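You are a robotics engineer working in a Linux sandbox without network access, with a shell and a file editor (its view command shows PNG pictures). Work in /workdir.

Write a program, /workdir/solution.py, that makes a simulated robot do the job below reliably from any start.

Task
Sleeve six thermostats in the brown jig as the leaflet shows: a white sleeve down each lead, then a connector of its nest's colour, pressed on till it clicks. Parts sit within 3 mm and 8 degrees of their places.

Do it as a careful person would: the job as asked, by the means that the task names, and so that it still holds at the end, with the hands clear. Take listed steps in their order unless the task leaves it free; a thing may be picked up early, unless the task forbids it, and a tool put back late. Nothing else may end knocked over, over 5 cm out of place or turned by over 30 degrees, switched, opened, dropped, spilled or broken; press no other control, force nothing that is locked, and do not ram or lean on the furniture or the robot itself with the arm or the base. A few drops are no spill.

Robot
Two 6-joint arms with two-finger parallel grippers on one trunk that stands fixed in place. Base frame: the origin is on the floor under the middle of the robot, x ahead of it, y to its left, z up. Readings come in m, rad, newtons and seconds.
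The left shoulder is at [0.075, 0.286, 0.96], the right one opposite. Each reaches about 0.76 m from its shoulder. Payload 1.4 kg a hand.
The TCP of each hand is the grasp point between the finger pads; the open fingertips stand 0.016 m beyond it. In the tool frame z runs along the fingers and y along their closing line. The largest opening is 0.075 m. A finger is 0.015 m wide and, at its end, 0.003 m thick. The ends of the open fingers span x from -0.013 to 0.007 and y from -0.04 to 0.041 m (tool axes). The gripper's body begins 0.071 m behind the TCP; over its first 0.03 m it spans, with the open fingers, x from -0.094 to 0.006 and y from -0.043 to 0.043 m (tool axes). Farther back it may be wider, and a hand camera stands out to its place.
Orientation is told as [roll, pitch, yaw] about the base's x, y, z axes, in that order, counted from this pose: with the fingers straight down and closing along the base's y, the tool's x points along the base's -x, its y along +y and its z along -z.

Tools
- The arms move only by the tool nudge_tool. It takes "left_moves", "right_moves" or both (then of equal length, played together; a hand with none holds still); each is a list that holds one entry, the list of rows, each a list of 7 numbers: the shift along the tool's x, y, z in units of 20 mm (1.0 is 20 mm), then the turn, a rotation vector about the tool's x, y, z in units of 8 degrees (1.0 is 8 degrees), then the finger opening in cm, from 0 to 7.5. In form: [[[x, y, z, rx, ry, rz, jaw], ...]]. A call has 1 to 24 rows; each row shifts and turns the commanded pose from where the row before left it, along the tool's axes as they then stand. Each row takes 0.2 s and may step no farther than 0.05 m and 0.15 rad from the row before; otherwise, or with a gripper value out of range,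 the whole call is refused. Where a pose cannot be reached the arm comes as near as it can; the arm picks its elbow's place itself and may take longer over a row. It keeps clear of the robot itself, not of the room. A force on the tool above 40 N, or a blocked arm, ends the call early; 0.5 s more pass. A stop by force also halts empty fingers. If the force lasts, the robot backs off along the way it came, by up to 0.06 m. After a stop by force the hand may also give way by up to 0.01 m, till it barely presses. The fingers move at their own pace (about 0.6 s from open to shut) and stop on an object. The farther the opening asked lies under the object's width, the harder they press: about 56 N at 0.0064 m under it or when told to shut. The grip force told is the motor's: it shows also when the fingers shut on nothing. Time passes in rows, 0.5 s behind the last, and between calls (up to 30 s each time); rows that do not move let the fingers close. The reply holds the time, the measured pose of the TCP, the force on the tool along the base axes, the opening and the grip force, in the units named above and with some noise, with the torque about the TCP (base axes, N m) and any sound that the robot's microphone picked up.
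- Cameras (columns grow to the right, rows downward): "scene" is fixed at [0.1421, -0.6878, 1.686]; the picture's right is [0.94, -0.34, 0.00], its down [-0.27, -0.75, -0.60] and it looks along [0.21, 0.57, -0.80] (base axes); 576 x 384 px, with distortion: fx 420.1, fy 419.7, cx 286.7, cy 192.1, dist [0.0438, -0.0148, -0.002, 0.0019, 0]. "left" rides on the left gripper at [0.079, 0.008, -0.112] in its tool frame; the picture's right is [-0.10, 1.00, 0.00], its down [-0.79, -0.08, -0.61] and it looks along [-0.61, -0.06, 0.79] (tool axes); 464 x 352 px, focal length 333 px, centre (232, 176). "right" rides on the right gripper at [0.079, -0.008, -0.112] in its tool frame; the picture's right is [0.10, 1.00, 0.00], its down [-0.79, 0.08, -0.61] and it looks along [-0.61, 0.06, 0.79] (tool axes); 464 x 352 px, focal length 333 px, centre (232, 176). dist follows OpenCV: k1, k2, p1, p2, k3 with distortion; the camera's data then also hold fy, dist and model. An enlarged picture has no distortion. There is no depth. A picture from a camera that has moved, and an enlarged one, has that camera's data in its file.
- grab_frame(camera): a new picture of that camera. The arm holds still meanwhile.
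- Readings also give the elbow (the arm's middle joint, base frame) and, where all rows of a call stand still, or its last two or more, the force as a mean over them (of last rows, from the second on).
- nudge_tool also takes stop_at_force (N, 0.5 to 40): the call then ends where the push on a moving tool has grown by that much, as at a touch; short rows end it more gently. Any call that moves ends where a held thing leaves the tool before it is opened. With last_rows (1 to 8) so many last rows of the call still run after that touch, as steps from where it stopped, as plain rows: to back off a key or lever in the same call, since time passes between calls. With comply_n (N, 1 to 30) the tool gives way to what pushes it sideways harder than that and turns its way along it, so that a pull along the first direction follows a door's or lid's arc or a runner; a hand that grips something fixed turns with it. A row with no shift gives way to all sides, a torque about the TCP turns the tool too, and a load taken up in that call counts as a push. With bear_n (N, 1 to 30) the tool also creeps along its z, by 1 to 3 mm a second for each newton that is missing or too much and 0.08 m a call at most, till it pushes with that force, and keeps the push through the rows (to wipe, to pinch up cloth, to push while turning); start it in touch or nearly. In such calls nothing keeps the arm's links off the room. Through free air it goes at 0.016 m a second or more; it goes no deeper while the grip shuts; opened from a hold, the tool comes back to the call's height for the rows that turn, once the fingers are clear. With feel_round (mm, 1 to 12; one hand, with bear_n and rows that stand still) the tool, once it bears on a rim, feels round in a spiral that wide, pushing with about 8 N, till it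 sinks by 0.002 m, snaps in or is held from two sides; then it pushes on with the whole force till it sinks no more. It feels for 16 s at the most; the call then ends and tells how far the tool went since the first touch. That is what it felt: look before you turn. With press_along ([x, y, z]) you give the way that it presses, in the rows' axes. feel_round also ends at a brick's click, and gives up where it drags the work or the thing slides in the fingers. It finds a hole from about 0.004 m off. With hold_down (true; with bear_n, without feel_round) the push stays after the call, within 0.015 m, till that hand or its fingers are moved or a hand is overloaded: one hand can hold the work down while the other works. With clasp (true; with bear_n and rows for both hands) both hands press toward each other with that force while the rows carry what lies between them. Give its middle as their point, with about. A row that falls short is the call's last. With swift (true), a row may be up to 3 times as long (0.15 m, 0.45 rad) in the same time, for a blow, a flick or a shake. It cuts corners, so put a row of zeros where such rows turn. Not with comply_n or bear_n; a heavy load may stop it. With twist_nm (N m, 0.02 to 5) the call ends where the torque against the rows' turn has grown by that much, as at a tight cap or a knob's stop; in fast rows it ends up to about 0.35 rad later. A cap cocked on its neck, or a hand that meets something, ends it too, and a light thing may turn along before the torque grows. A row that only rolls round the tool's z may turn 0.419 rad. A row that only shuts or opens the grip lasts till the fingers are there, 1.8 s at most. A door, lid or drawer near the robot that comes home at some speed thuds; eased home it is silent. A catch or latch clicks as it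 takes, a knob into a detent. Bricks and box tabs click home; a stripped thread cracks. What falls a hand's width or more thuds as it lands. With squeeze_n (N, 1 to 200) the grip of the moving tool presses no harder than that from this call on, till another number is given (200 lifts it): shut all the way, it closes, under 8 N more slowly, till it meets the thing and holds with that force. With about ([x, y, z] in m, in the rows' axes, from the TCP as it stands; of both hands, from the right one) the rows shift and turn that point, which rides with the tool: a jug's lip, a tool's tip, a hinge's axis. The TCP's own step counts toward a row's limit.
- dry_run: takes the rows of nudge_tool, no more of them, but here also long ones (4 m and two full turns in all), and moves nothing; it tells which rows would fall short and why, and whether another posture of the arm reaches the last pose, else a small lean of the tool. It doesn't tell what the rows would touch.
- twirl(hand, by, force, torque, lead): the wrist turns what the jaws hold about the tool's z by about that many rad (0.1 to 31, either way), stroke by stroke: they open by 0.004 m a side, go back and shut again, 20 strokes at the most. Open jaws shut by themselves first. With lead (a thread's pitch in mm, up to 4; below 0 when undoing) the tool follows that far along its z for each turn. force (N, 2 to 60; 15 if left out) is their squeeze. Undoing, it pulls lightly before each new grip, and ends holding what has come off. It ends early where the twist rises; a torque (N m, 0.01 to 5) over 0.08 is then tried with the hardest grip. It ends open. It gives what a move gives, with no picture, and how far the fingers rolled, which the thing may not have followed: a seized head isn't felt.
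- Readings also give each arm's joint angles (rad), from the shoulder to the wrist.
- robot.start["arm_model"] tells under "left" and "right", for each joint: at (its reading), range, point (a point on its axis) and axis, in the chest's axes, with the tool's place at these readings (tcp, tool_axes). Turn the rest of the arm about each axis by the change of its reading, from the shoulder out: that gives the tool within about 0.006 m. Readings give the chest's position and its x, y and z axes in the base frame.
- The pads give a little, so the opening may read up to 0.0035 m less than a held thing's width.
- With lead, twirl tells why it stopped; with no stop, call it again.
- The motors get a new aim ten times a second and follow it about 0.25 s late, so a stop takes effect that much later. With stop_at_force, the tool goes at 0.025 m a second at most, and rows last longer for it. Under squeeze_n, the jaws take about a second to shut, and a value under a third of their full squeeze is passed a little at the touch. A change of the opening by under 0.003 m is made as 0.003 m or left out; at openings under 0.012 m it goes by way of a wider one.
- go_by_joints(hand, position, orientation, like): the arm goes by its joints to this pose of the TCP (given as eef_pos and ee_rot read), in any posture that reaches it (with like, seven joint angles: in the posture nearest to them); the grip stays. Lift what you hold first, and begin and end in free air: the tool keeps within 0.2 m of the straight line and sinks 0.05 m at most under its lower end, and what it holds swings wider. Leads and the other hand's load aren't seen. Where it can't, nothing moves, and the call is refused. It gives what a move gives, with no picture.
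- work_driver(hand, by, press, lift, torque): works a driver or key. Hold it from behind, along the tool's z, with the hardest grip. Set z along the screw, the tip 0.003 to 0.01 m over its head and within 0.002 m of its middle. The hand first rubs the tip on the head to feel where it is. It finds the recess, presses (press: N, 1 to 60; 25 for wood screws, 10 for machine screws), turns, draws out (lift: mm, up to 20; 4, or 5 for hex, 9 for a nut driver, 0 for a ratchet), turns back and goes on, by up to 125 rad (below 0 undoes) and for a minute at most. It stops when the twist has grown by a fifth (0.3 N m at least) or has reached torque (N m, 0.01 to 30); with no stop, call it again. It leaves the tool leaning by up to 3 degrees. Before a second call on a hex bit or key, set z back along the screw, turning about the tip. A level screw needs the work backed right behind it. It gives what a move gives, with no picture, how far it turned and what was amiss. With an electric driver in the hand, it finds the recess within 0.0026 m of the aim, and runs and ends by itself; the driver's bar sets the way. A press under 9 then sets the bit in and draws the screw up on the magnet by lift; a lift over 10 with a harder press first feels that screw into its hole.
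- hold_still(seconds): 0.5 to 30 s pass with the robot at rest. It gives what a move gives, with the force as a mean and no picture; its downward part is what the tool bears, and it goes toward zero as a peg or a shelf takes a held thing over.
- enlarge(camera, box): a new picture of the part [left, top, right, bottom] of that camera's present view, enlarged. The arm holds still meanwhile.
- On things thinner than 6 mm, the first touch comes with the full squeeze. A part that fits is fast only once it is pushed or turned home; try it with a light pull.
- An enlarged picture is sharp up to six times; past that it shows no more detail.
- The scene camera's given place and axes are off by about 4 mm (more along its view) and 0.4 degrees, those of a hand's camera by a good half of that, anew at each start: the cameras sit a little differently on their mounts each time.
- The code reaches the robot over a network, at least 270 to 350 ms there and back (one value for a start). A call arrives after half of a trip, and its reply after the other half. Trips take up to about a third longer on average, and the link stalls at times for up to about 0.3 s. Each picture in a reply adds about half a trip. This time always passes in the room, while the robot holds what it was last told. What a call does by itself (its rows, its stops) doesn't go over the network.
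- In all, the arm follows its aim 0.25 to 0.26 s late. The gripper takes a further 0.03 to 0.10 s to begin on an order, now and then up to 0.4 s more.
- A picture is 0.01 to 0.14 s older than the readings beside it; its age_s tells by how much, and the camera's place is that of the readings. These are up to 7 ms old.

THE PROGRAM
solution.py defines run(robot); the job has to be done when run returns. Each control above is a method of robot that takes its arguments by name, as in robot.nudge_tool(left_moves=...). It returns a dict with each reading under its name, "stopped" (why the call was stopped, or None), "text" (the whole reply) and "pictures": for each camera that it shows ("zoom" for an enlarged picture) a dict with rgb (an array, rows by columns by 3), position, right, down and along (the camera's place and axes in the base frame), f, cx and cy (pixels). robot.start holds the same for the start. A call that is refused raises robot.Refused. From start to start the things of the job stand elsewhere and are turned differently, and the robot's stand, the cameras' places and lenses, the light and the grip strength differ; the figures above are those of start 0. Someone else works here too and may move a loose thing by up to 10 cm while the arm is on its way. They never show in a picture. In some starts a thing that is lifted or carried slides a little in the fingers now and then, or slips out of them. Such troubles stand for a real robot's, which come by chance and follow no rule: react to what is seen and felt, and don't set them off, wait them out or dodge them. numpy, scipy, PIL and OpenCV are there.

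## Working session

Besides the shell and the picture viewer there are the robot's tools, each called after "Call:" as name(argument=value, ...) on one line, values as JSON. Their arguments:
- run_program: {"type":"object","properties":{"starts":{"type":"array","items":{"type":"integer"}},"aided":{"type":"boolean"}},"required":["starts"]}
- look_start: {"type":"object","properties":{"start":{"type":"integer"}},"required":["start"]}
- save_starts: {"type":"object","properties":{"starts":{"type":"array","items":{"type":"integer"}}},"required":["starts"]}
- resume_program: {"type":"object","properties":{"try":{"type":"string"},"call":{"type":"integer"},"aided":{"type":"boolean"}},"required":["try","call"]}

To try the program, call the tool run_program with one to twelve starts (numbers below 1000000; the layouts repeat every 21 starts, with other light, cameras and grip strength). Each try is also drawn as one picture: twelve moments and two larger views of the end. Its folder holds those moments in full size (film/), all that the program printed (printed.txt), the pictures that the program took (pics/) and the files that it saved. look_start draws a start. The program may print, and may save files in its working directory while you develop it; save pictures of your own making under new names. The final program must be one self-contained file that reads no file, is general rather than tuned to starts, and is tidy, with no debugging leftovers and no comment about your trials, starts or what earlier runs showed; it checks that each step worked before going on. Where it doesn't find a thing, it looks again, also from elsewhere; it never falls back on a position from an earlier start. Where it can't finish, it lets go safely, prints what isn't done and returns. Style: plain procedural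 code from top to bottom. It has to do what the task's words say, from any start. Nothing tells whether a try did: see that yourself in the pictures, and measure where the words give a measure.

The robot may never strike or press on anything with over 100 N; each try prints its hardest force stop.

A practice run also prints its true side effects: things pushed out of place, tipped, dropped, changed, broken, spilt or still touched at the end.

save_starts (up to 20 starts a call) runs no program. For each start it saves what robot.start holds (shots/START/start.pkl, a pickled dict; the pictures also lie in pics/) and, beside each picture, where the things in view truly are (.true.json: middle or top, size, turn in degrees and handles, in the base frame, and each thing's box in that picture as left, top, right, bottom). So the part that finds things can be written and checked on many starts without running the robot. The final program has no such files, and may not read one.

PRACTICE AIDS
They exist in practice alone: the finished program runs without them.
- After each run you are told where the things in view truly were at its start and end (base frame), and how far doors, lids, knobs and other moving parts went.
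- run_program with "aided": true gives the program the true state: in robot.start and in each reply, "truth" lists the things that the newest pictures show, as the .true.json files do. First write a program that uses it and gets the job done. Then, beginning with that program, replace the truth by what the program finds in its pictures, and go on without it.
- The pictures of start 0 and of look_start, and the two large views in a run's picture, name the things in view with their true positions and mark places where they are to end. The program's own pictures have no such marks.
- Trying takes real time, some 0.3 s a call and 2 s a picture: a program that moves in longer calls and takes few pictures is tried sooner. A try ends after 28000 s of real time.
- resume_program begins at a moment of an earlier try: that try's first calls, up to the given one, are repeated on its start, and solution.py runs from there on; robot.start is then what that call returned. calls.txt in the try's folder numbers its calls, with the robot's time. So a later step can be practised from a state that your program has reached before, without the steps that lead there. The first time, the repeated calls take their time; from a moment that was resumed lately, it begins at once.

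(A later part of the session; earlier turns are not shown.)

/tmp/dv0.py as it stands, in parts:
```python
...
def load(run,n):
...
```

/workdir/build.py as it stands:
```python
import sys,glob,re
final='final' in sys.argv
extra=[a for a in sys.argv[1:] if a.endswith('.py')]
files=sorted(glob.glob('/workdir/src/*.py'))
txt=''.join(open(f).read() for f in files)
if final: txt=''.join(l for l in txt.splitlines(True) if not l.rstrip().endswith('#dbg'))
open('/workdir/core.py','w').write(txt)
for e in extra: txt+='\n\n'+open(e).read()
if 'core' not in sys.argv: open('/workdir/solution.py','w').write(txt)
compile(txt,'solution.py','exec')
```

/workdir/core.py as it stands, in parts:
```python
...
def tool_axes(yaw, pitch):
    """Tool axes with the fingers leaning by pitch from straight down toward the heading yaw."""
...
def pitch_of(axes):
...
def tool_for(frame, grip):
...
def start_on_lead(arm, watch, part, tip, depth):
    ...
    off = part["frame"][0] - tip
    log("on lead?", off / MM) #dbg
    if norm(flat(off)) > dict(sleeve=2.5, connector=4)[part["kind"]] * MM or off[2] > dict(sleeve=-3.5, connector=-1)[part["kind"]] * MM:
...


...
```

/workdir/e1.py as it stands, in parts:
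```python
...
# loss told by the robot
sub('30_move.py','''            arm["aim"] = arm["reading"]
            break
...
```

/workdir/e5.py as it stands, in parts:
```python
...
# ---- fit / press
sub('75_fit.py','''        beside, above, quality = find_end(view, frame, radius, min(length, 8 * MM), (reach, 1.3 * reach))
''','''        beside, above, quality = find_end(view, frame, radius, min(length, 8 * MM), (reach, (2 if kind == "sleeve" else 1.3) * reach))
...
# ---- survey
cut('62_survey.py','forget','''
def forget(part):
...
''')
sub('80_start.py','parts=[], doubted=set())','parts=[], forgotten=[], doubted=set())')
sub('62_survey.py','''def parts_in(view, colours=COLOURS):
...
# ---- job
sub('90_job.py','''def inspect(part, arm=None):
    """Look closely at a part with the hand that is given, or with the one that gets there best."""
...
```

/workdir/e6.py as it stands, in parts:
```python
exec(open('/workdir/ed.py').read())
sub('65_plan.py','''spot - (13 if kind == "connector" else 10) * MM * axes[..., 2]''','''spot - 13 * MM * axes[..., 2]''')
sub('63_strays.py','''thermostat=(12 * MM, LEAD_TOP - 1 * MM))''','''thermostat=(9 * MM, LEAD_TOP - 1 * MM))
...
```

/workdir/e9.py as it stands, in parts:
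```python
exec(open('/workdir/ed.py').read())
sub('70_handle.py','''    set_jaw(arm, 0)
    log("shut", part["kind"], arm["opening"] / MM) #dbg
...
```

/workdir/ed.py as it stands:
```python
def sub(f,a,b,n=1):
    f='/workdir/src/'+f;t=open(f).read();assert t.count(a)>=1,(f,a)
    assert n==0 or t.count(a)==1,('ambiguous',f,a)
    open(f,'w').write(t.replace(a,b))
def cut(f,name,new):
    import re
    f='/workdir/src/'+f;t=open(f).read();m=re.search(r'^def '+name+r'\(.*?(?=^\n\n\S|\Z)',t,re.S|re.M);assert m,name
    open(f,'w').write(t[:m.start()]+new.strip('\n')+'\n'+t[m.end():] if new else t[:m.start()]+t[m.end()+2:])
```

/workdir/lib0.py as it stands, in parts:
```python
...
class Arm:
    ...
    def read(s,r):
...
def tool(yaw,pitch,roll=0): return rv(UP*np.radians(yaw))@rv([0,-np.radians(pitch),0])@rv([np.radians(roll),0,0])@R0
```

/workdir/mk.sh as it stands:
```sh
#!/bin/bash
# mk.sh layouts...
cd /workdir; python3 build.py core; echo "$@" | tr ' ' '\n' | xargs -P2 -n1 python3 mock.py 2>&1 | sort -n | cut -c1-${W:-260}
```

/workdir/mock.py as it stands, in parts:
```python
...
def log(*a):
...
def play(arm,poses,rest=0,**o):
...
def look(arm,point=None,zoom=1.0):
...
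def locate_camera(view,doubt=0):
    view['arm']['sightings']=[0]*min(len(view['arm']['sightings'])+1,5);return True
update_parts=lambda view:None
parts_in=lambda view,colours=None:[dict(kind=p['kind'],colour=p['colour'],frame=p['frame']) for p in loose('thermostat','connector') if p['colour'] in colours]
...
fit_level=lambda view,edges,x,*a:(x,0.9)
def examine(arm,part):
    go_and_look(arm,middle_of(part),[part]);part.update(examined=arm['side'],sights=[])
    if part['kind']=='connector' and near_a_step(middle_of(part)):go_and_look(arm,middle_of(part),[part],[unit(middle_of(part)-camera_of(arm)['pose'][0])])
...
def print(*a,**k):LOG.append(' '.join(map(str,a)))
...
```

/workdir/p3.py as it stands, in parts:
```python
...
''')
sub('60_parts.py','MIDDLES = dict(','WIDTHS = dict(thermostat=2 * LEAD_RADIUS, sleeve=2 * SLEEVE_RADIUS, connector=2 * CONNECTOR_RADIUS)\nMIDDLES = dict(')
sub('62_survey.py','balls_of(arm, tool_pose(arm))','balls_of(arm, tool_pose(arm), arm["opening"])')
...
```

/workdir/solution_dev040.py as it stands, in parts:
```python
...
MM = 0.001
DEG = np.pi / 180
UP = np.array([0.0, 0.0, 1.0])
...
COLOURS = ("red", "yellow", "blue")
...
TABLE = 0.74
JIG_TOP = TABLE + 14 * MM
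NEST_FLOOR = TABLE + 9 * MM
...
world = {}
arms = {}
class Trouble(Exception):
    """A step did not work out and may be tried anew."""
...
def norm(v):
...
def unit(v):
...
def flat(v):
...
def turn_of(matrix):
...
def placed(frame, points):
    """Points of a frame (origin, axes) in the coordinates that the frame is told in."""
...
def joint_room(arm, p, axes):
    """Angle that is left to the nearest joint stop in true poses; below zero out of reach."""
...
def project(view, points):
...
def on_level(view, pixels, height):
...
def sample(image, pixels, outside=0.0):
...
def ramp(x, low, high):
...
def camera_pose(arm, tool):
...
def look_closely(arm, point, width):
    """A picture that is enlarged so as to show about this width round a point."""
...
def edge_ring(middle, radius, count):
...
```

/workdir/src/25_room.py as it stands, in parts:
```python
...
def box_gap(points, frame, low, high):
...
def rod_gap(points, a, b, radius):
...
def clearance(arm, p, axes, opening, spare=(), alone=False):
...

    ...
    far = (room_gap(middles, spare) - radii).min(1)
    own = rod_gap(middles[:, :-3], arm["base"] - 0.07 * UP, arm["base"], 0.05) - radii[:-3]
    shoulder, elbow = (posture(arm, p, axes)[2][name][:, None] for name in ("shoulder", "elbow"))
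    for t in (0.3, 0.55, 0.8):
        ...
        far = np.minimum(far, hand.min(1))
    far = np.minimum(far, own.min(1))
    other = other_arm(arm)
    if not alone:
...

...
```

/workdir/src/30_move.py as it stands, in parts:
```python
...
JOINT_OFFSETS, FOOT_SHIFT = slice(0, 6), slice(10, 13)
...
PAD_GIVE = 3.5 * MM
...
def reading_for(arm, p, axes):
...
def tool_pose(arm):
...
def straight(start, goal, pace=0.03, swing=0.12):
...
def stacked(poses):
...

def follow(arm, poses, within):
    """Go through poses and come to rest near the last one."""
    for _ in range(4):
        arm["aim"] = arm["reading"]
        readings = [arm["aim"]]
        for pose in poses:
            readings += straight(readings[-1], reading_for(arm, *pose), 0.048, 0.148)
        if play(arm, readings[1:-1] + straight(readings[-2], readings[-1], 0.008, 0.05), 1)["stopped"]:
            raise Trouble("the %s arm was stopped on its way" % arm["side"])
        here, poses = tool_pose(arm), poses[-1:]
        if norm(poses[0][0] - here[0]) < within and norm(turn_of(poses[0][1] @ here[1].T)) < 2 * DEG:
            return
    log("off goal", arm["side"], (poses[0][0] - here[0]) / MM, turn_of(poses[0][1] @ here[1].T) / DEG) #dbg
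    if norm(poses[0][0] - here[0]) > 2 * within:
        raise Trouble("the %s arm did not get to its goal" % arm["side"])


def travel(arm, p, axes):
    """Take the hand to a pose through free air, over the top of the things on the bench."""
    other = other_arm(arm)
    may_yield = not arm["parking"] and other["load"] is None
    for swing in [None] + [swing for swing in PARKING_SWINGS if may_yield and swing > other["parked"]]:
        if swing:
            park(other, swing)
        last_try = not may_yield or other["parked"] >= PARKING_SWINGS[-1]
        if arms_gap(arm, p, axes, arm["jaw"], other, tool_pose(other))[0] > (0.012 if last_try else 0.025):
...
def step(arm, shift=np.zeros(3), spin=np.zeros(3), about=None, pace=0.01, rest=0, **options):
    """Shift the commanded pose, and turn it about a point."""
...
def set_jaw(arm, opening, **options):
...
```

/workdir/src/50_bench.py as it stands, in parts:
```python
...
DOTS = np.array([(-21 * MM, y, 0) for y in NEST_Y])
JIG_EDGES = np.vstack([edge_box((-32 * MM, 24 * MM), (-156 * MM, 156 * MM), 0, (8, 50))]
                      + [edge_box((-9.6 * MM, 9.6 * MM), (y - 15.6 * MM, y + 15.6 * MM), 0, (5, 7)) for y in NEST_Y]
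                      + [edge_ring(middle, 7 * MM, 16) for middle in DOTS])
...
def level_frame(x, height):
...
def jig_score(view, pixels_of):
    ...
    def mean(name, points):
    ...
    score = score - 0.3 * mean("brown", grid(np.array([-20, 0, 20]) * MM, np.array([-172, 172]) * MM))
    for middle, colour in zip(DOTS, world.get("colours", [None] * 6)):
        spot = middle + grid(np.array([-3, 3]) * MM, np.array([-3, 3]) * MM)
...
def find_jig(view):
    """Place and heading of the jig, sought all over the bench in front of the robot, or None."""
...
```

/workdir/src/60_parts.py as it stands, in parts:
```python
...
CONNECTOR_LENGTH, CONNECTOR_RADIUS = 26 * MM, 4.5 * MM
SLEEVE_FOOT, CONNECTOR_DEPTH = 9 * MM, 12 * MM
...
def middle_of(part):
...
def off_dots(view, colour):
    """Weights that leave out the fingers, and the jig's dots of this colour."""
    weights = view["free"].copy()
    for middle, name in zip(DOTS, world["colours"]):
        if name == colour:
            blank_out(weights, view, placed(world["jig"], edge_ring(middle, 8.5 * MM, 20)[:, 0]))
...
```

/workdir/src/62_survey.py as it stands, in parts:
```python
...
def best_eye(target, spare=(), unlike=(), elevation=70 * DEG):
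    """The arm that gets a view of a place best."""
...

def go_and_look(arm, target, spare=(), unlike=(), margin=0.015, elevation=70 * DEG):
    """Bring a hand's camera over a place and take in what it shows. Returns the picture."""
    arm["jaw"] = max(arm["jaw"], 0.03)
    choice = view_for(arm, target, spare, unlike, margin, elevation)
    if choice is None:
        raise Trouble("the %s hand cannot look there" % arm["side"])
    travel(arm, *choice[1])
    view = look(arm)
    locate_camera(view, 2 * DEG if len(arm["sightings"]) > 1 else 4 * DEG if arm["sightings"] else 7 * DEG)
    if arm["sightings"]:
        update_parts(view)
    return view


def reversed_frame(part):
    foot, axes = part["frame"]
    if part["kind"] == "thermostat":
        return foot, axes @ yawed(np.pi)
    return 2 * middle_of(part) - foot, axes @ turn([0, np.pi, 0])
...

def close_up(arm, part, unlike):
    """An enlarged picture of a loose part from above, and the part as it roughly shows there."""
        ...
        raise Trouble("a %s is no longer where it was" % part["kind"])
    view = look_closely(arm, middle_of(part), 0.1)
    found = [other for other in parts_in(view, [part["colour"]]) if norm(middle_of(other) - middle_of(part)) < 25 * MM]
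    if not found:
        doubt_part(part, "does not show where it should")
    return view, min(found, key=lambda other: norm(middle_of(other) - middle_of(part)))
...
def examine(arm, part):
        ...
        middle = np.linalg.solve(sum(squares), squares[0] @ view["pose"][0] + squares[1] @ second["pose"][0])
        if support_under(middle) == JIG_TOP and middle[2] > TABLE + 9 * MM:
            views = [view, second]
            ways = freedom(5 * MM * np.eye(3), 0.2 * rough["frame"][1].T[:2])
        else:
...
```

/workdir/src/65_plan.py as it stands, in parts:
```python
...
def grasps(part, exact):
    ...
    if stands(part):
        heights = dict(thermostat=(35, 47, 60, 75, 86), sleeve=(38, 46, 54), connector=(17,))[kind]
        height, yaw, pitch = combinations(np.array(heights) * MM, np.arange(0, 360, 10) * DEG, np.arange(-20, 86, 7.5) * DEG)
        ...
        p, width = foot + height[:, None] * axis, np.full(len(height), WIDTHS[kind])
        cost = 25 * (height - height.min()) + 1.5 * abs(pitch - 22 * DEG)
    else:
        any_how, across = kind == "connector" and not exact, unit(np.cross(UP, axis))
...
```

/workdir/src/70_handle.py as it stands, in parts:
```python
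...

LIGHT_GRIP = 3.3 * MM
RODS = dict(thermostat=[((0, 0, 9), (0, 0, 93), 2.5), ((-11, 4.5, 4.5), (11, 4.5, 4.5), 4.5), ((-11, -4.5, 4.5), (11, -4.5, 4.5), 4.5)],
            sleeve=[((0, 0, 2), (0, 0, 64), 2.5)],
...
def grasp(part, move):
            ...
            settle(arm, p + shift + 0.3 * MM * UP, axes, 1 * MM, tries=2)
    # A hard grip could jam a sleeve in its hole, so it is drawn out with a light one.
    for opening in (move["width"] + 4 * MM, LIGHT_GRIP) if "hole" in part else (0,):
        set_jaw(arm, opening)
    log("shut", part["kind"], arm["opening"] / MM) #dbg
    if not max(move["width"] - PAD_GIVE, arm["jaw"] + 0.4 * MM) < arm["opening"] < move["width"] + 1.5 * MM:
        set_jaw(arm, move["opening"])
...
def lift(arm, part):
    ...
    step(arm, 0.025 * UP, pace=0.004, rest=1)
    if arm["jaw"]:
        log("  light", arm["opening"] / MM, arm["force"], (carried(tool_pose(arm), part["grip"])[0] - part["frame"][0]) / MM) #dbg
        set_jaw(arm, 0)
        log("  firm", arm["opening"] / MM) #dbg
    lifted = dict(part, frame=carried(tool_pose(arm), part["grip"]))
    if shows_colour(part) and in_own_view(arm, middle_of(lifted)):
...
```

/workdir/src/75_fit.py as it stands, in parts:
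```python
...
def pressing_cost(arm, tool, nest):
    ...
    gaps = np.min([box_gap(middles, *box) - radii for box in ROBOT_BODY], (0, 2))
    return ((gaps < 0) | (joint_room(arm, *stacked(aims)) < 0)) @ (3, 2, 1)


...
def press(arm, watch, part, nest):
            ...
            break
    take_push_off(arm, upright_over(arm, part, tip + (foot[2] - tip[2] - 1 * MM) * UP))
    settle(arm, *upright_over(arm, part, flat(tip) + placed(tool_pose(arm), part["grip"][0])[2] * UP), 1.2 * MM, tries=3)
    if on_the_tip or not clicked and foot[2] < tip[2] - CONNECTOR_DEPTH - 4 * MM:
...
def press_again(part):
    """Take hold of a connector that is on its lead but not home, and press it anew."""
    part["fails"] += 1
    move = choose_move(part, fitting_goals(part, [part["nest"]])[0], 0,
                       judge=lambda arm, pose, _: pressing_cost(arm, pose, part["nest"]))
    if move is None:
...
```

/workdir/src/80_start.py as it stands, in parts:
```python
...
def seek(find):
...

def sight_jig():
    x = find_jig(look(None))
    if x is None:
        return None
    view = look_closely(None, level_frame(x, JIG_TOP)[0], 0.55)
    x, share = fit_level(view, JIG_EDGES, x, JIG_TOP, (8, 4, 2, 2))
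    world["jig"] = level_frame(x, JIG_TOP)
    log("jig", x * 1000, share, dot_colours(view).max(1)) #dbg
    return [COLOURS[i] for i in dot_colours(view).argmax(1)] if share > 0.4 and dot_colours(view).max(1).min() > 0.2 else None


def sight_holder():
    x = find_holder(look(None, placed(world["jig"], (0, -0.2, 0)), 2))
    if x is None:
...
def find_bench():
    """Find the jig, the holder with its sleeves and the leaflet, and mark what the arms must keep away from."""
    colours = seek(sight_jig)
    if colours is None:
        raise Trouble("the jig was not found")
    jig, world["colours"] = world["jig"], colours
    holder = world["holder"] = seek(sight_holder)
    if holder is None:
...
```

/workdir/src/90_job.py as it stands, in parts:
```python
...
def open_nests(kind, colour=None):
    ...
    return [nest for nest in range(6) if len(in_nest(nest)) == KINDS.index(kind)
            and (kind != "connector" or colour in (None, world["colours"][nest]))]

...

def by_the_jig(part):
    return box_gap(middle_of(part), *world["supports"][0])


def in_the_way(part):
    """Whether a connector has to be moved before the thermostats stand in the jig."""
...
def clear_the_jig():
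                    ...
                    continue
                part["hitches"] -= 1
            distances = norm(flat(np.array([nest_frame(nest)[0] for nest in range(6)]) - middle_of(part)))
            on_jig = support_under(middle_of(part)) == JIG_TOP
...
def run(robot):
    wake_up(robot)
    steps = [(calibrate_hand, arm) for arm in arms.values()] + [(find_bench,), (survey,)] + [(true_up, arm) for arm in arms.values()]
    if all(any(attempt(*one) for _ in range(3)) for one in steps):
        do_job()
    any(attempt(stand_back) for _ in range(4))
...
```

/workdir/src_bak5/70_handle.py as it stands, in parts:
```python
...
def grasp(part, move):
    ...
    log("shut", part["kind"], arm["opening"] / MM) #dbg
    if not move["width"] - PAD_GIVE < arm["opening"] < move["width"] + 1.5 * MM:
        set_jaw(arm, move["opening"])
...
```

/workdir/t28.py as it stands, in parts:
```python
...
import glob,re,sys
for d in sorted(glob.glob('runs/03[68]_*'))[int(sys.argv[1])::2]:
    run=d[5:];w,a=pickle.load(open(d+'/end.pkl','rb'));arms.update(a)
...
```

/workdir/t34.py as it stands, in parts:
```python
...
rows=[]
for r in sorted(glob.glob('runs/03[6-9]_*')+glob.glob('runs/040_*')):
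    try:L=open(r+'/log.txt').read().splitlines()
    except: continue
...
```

```bash
cd /workdir; cat > e50.py <<'EOF'
exec(open('/workdir/ed.py').read())
# 1 sleeves
sub('65_plan.py','sleeve=(38, 46, 54)','sleeve=(55, 46, 38)')
sub('65_plan.py','''        cost = 25 * (height - height.min()) + 1.5 * abs(pitch - 22 * DEG)
''','''        # A sleeve that is gripped low can jam in its hole.
        cost = (120 if kind == "sleeve" else 25) * abs(height - height[0]) + 1.5 * abs(pitch - 22 * DEG)
''')
sub('70_handle.py','LIGHT_GRIP = 3.3 * MM\n','')
sub('70_handle.py','''    # A hard grip could jam a sleeve in its hole, so it is drawn out with a light one.
    for opening in (move["width"] + 4 * MM, LIGHT_GRIP) if "hole" in part else (0,):
        set_jaw(arm, opening)
''','''    set_jaw(arm, 0)
''')
sub('70_handle.py','''if not max(move["width"] - PAD_GIVE, arm["jaw"] + 0.4 * MM) < arm["opening"]''','''if not move["width"] - PAD_GIVE < arm["opening"]''')
sub('70_handle.py','''    if arm["jaw"]:
        log("  light", arm["opening"] / MM, arm["force"], (carried(tool_pose(arm), part["grip"])[0] - part["frame"][0]) / MM) #dbg
        set_jaw(arm, 0)
        log("  firm", arm["opening"] / MM) #dbg
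''','')
# 2 blind press
sub('75_fit.py','''    take_push_off(arm, upright_over(arm, part, tip + (foot[2] - tip[2] - 1 * MM) * UP))
''','''    depth = max(tip[2] - foot[2], CONNECTOR_DEPTH if clicked or not watch else 0)
    take_push_off(arm, upright_over(arm, part, tip - (depth + 1 * MM) * UP))
''')
sub('75_fit.py','''    part["fails"] += 1
    move = choose_move(part, fitting_goals''','''    part["fails"] += 1
    world["doubted"].add(part["nest"])
    move = choose_move(part, fitting_goals''')
# 3 softness
sub('75_fit.py','''    return ((gaps < 0) | (joint_room(arm, *stacked(aims)) < 0)) @ (3, 2, 1)
''','''    softness = norm(give_under_push(arm, tool, tool[0], MOTOR_GIVE)[:3])
    return ((gaps < 0) | (joint_room(arm, *stacked(aims)) < 0)) @ (3, 2, 1) + 4 * ramp(softness, 4.2 * MM, 6 * MM)
''')
# 4 own body
sub('25_room.py','''    own = rod_gap(middles[:, :-3], arm["base"] - 0.07 * UP, arm["base"], 0.05) - radii[:-3]
''','''    # The robot keeps clear of its own body by its readings.
    as_read = middles - arm["errors"][FOOT_SHIFT]
    body = np.min([box_gap(as_read, *box) for box in ROBOT_BODY], 0) - radii - 3 * MM
    own = rod_gap(as_read[:, :-3], arm["base"] - 0.07 * UP, arm["base"], 0.055) - radii[:-3]
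''')
sub('25_room.py','''    far = np.minimum(far, own.min(1))
''','''    far = np.min([far, body.min(1), own.min(1)], 0)
''')
cut('30_move.py','follow','''
def follow(arm, poses, within):
    """Go through poses and come to rest near the last one."""
    start, goal = tool_pose(arm), poses[-1]
    for _ in range(4):
        arm["aim"] = arm["reading"]
        readings = [arm["aim"]]
        for pose in poses:
            readings += straight(readings[-1], reading_for(arm, *pose), 0.048, 0.148)
        reply = play(arm, readings[1:-1] + straight(readings[-2], readings[-1], 0.008, 0.05), 1)
        if reply["stopped"]:
            raise Trouble("the %s arm was stopped on its way" % arm["side"])
        here, poses, barred = tool_pose(arm), [goal], "robot's body" in reply["text"]
        if norm(goal[0] - here[0]) < within and norm(turn_of(goal[1] @ here[1].T)) < 2 * DEG:
            return
        if barred and norm(goal[0] - here[0]) > 0.03:
            break
    log("off goal", arm["side"], (goal[0] - here[0]) / MM, turn_of(goal[1] @ here[1].T) / DEG) #dbg
    if norm(goal[0] - here[0]) > 2 * within:
        if barred and norm(here[0] - start[0]) < 0.03:
            # A hand that is caught at the robot's own body gets free by moving away from it.
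            arm["aim"] = arm["reading"]
            step(arm, 12 * MM * unit(flat(here[0] - arm["base"])), rest=1)
        raise Trouble("the %s arm did not get to its goal" % arm["side"])
''')
cut('62_survey.py','go_and_look','''
def go_and_look(arm, target, spare=(), unlike=(), margin=0.015, elevation=70 * DEG):
    """Bring a hand's camera over a place and take in what it shows. Returns the picture."""
    arm["jaw"], barred = max(arm["jaw"], 0.03), []
    while True:
        choice = len(barred) < 3 and view_for(arm, target, spare, [*unlike, *barred], margin, elevation)
        if not choice:
            raise Trouble("the %s hand cannot look there" % arm["side"])
        if attempt(travel, arm, *choice[1]):
            break
        barred.append(unit(target - camera_pose(arm, choice[1])[0]))
    view = look(arm)
    if locate_camera(view, 2 * DEG if len(arm["sightings"]) > 1 else 4 * DEG if arm["sightings"] else 7 * DEG):
        note_dots(view)
    if arm["sightings"]:
        update_parts(view)
    return view
''')
# 5 dots
cut('50_bench.py','dot_colours','''
def note_dots(view):
    """Add what a picture shows of the jig's dots to what is known of their colours."""
    spots = project(view, placed(world["jig"], DOTS[:, None] + edge_ring((0, 0, 0), 5 * MM, 12)[:, 0]))
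    world["dots"] += np.array([sample(view[name] * view["free"], spots).mean(1) for name in COLOURS]).T
    world["colours"] = [COLOURS[shares.argmax()] if shares.max() > 0.3 else None for shares in world["dots"]]
''')
sub('50_bench.py','world.get("colours", [None] * 6)','world["colours"]')
sub('60_parts.py','if name == colour:','if name in (colour, None):')
sub('60_parts.py',"and the jig's dots of this colour.","and the jig's dots that have this colour or may have it.")
cut('80_start.py','sight_jig','''
def sight_jig():
    world.update(dots=np.zeros((6, len(COLOURS))), colours=[None] * 6)
    x = find_jig(look(None))
    if x is None:
        return None
    view = look_closely(None, level_frame(x, JIG_TOP)[0], 0.55)
    x, share = fit_level(view, JIG_EDGES, x, JIG_TOP, (8, 4, 2, 2))
    world["jig"] = level_frame(x, JIG_TOP)
    note_dots(view)
    log("jig", x * 1000, share, world["dots"].max(1)) #dbg
    return world["jig"] if share > 0.4 and world["colours"].count(None) < 3 else None
''')
sub('80_start.py','''    colours = seek(sight_jig)
    if colours is None:
        raise Trouble("the jig was not found")
    jig, world["colours"] = world["jig"], colours
''','''    jig = seek(sight_jig)
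    if jig is None:
        raise Trouble("the jig was not found")
''')
open('/workdir/src/80_start.py','a').write('''

def see_all_dots():
    """Look from close by at the dots whose colour has not shown yet."""
    for nest, spot in enumerate(placed(world["jig"], DOTS)):
        sights = []
        while world["colours"][nest] is None:
            if len(sights) > 2:
                raise Trouble("the colour of nest %d does not show" % (nest + 1))
            sights.append(unit(spot - go_and_look(best_eye(spot, (), sights), spot, (), sights)["pose"][0]))
''')
sub('90_job.py','''    steps = [(calibrate_hand, arm) for arm in arms.values()] + [(find_bench,), (survey,)] + [(true_up, arm) for arm in arms.values()]
''','''    steps = [(calibrate_hand, arm) for arm in arms.values()] + [(find_bench,), (survey,)]
    steps += [(true_up, arm) for arm in arms.values()] + [(see_all_dots,)]
''')
# 6 examine
sub('62_survey.py','''    view = look_closely(arm, middle_of(part), 0.1)
    found =''','''    view = look_closely(arm, middle_of(part), 0.1)
    if by_the_jig(part) < 15 * MM:
        locate_camera(view, 1 * DEG)
    found =''')
sub('62_survey.py','''        if support_under(middle) == JIG_TOP and middle[2] > TABLE + 9 * MM:
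            views = [view, second]
''','''        on_bench = on_level(view, project(view, middle_of(rough)), TABLE + CONNECTOR_RADIUS)
        if support_under(middle) == JIG_TOP and (middle[2] > TABLE + 9 * MM or box_gap(on_bench, *world["supports"][0]) < -3 * MM):
            views, middle[2] = [view, second], max(middle[2], NEST_FLOOR + CONNECTOR_RADIUS)
''')
sub('90_job.py','''                part["hitches"] -= 1
''','''                part.update(hitches=part["hitches"] - 0.5, examined=None)
''')
sub('90_job.py','''def by_the_jig(part):
    return box_gap(middle_of(part), *world["supports"][0])


''','')
sub('62_survey.py','''def close_up(''','''def by_the_jig(part):
    return box_gap(middle_of(part), *world["supports"][0])


def close_up(''')
EOF
python3 e50.py && python3 build.py core && sed -i 's/^update_parts=lambda view:None/update_parts=note_dots=lambda view:None/' mock.py && ./mk.sh 6 7 11 15 19 0
```

```text
0 nests 333333 t 1558 cpu 95 aside 5 reach 0 amiss 0 {}
6 nests 333333 t 1417 cpu 77 aside 4 reach 0 amiss 0 {}
7 nests 333333 t 1571 cpu 94 aside 6 reach 0 amiss 0 {}
11 nests 333333 t 1352 cpu 78 aside 2 reach 0 amiss 0 {}
15 nests 333333 t 1545 cpu 102 aside 5 reach 0 amiss 0 {}
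19 nests 333333 t 1607 cpu 101 aside 6 reach 0 amiss 0 {}
```

```bash
cd /workdir; for s in 0 6 7 11 15 19; do grep -E "TAKE sleeve" mocklog/$s.txt | awk '{printf "%s/%s/%s ", $7,$9,$(NF-1)}'; echo; grep -E "FIT connector" mocklog/$s.txt | awk '{printf "%s:%s/%s ", $4,$5,$6}'; echo; done; sed -n 1,12p <(grep -n "def clear_the_jig" -A22 src/90_job.py | tail -14)
```

```text
0.41/25.0/55.] 0.41/25.0/55.] 0.41/25.0/55.] 0.74/25.0/55.] 1.48/32.5/55.] 2.68/40.0/46.] 
1:0.0/75.0 2:0.0/82.5 0:0.0/75.0 3:0.0/75.0 4:0.0/75.0 5:0.0/75.0 
0.41/25.0/55.] 0.41/25.0/55.] 0.41/25.0/55.] 0.41/25.0/55.] 0.41/25.0/55.] 1.08/25.0/55.] 
0:0.0/75.0 4:0.28/67.5 1:0.1/67.5 2:0.0/52.5 3:2.74/82.5 5:0.0/60.0 
0.41/25.0/55.] 0.41/25.0/55.] 0.41/25.0/55.] 0.41/25.0/55.] 0.41/25.0/55.] 0.84/25.0/55.] 
0:0.0/75.0 1:0.01/75.0 3:0.0/60.0 2:0.0/67.5 5:4.87/82.5 4:0.47/67.5 
0.41/25.0/55.] 0.41/25.0/55.] 0.41/25.0/55.] 0.41/25.0/55.] 0.78/25.0/55.] 1.03/25.0/55.] 
1:0.1/67.5 3:0.62/52.5 4:2.63/75.0 0:0.03/75.0 2:1.03/75.0 5:2.16/75.0 
0.41/25.0/55.] 0.41/25.0/55.] 0.41/25.0/55.] 0.41/25.0/55.] 0.41/25.0/55.] 0.41/25.0/55.] 
0:0.0/75.0 1:0.0/67.5 4:1.17/67.5 2:0.63/67.5 5:1.64/60.0 3:1.74/75.0 
0.41/25.0/55.] 0.41/25.0/55.] 0.41/25.0/55.] 0.44/25.0/55.] 1.26/32.5/55.] 2.61/40.0/46.] 
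0:0.0/75.0 2:0.0/75.0 1:0.0/60.0 3:0.0/75.0 5:0.0/75.0 4:0.0/75.0 
100-                    continue
101-                part.update(hitches=part["hitches"] - 0.5, examined=None)
102-            distances = norm(flat(np.array([nest_frame(nest)[0] for nest in range(6)]) - middle_of(part)))
103-            on_jig = support_under(middle_of(part)) == JIG_TOP
104-            costs += np.where(on_jig & (distances < 30 * MM), np.inf, 6 * ramp(-distances, -0.15, -0.05))
105-    return costs
106-
107-
108-def fit_next(kind):
109-    """Fit one more part of a kind, or bring one nearer to that. Tells whether there was one to work on."""
110-    costs = clear_the_jig() if kind == "thermostat" else np.zeros(6)
111-    if not candidates(kind) or np.isinf(costs[open_nests(kind)]).all():
```

```bash
cd /workdir; cat > t40.py <<'EOF'
exec(open('/workdir/core.py').read())
w,a=pickle.load(open('runs/040_start2027/end.pkl','rb'));world.update(w);arms.update(a)
arm=arms['right']
for yaw in (0,45,80):
  print(yaw,[round(norm(give_under_push(arm,(np.array([0.5,-0.286,0.85]),tool_axes(yaw*DEG,p*DEG)),np.array([0.5,-0.286,0.85]),MOTOR_GIVE)[:3])/MM,1) for p in (20,40,52,60,67,75,82,90)])
EOF
python3 t40.py; python3 t34.py | head -1; python3 build.py x0.py x1.py; cp -r src src_bak7; cp solution.py solution_dev045.py
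```

```text
0 [np.float64(1.4), np.float64(3.1), np.float64(4.0), np.float64(4.4), np.float64(4.8), np.float64(5.0), np.float64(5.1), np.float64(5.2)]
45 [np.float64(1.2), np.float64(2.3), np.float64(2.7), np.float64(2.9), np.float64(2.9), np.float64(2.7), np.float64(2.6), np.float64(2.4)]
80 [np.float64(0.9), np.float64(1.4), np.float64(1.8), np.float64(2.1), np.float64(2.2), np.float64(2.3), np.float64(2.0), np.float64(1.3)]
[(0, [1, 0]), (1, [6, 21]), (2, [3, 27]), (3, [2, 106]), (4, [4, 48]), (5, [7, 7]), (6, [14, 4]), (7, [4, 0])]
```

```bash
cd /workdir; cat > t41.py <<'EOF'
exec(open('/workdir/core.py').read())
import glob,collections
rows=[]
for r in sorted(glob.glob('runs/03[68]_*')+glob.glob('runs/040_*')):
    try:L=open(r+'/log.txt').read().splitlines();_,A=pickle.load(open(r+'/end.pkl','rb'))
    except: continue
    cur=[];snap=None
    for l in L+['']:
        if '  press ' in l and 'TEXT' not in l:
            w=l.replace('[',' ').replace(']',' ').split();cur.append((float(w[3]),float(w[-1]),int(w[2])))
        elif 'snap' in l and 'TEXT' in l:snap=len(cur)
        elif 'TEXT' in l:pass
        elif cur:
            c=np.array(cur);k=min(1,len(c)-1)
            try:
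                W=pickle.load(open(r+'/v%03d.pkl'%c[0,2],'rb'))['world'];p=[q for q in W['parts'] if q.get('held')][0]
                tool=tool_for(p['frame'],p['grip']);arm=A[p['held']]
                s=norm(give_under_push(arm,tool,tool[0],MOTOR_GIVE)[:3])/MM
                rows.append((s,c[k,1]/(c[k,0]-3),snap is not None,c[-1,0],c[-1,1],pitch_of(tool[1])/DEG))
            except Exception as e:pass
            cur=[];snap=None
        elif 'on lead?' in l:snap=None
R=np.array(rows);print(len(R))
for lo in np.arange(1,7,0.5):
    m=(R[:,0]>=lo)&(R[:,0]<lo+0.5)
    if m.any():print(lo,m.sum(),'measured %.1f-%.1f med %.1f'%(R[m,1].min(),R[m,1].max(),np.median(R[m,1])),'click',R[m,2].mean().round(2))
EOF
python3 t41.py
```

```text
191
1.5 18 measured 1.9-3.5 med 2.6 click 0.94
2.0 21 measured 2.6-3.4 med 3.1 click 0.9
2.5 56 measured 3.0-4.2 med 3.5 click 0.98
3.0 61 measured 3.7-4.4 med 4.0 click 0.97
3.5 6 measured 4.4-5.0 med 4.7 click 0.5
4.0 4 measured 4.9-5.5 med 5.4 click 0.5
4.5 13 measured 5.0-6.2 med 6.0 click 0.38
5.0 7 measured 6.1-6.8 med 6.3 click 0.14
5.5 4 measured 6.3-7.3 med 7.1 click 0.25
6.0 1 measured 7.4-7.4 med 7.4 click 0.0
```

```bash
cd /workdir; python3 - <<'EOF'
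exec(open('/workdir/ed.py').read())
sub('75_fit.py','4 * ramp(softness, 4.2 * MM, 6 * MM)','4 * ramp(softness, 3.2 * MM, 4.8 * MM)')
EOF
./mk.sh 6 7 11 15 19 0 8 17; for s in 0 6 7 11 15 19 8 17; do grep -E "FIT connector" mocklog/$s.txt | awk '{printf "%s:%s/%s ", $4,$5,$6}'; echo; done
```

```text
0 nests 333333 t 1568 cpu 98 aside 5 reach 0 amiss 0 {}
6 nests 333333 t 1417 cpu 75 aside 4 reach 0 amiss 0 {}
7 nests 333333 t 1571 cpu 90 aside 6 reach 0 amiss 0 {}
8 nests 333333 t 1558 cpu 115 aside 6 reach 0 amiss 0 {}
11 nests 333333 t 1352 cpu 75 aside 2 reach 0 amiss 0 {}
15 nests 333333 t 1549 cpu 102 aside 5 reach 0 amiss 0 {}
17 nests 333333 t 1502 cpu 94 aside 5 reach 0 amiss 0 {}
19 nests 333333 t 1608 cpu 97 aside 6 reach 0 amiss 0 {}
1:0.0/75.0 2:0.0/82.5 4:0.0/75.0 3:0.0/75.0 0:0.27/75.0 5:0.0/75.0 
0:0.0/75.0 4:0.28/67.5 1:0.1/67.5 2:0.0/52.5 3:2.74/82.5 5:0.0/60.0 
0:0.0/75.0 1:0.01/75.0 3:0.0/60.0 2:0.0/67.5 5:5.0/82.5 4:0.47/67.5 
1:0.1/67.5 3:0.62/52.5 4:2.63/75.0 0:0.03/75.0 2:1.03/75.0 5:2.16/75.0 
0:0.0/75.0 1:0.0/67.5 4:1.17/67.5 2:3.14/67.5 5:1.64/60.0 3:4.0/75.0 
0:0.0/75.0 2:0.0/75.0 1:0.0/60.0 3:0.0/75.0 5:0.22/82.5 4:0.0/75.0 
3:0.0/75.0 2:0.0/60.0 5:0.0/67.5 4:0.0/75.0 0:0.0/75.0 1:0.0/75.0 
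1:0.0/75.0 0:0.0/75.0 3:0.06/67.5 5:0.5/60.0 4:3.8/75.0 2:0.0/75.0 
```

```bash
cd /workdir; python3 build.py x0.py x1.py; rm -rf src_bak7; cp -r src src_bak7; cp solution.py solution_dev045.py; df -h /workdir | tail -1; du -sh runs
```

```text
/dev/vda        252G   19G   63G  23% /
18G	runs
```

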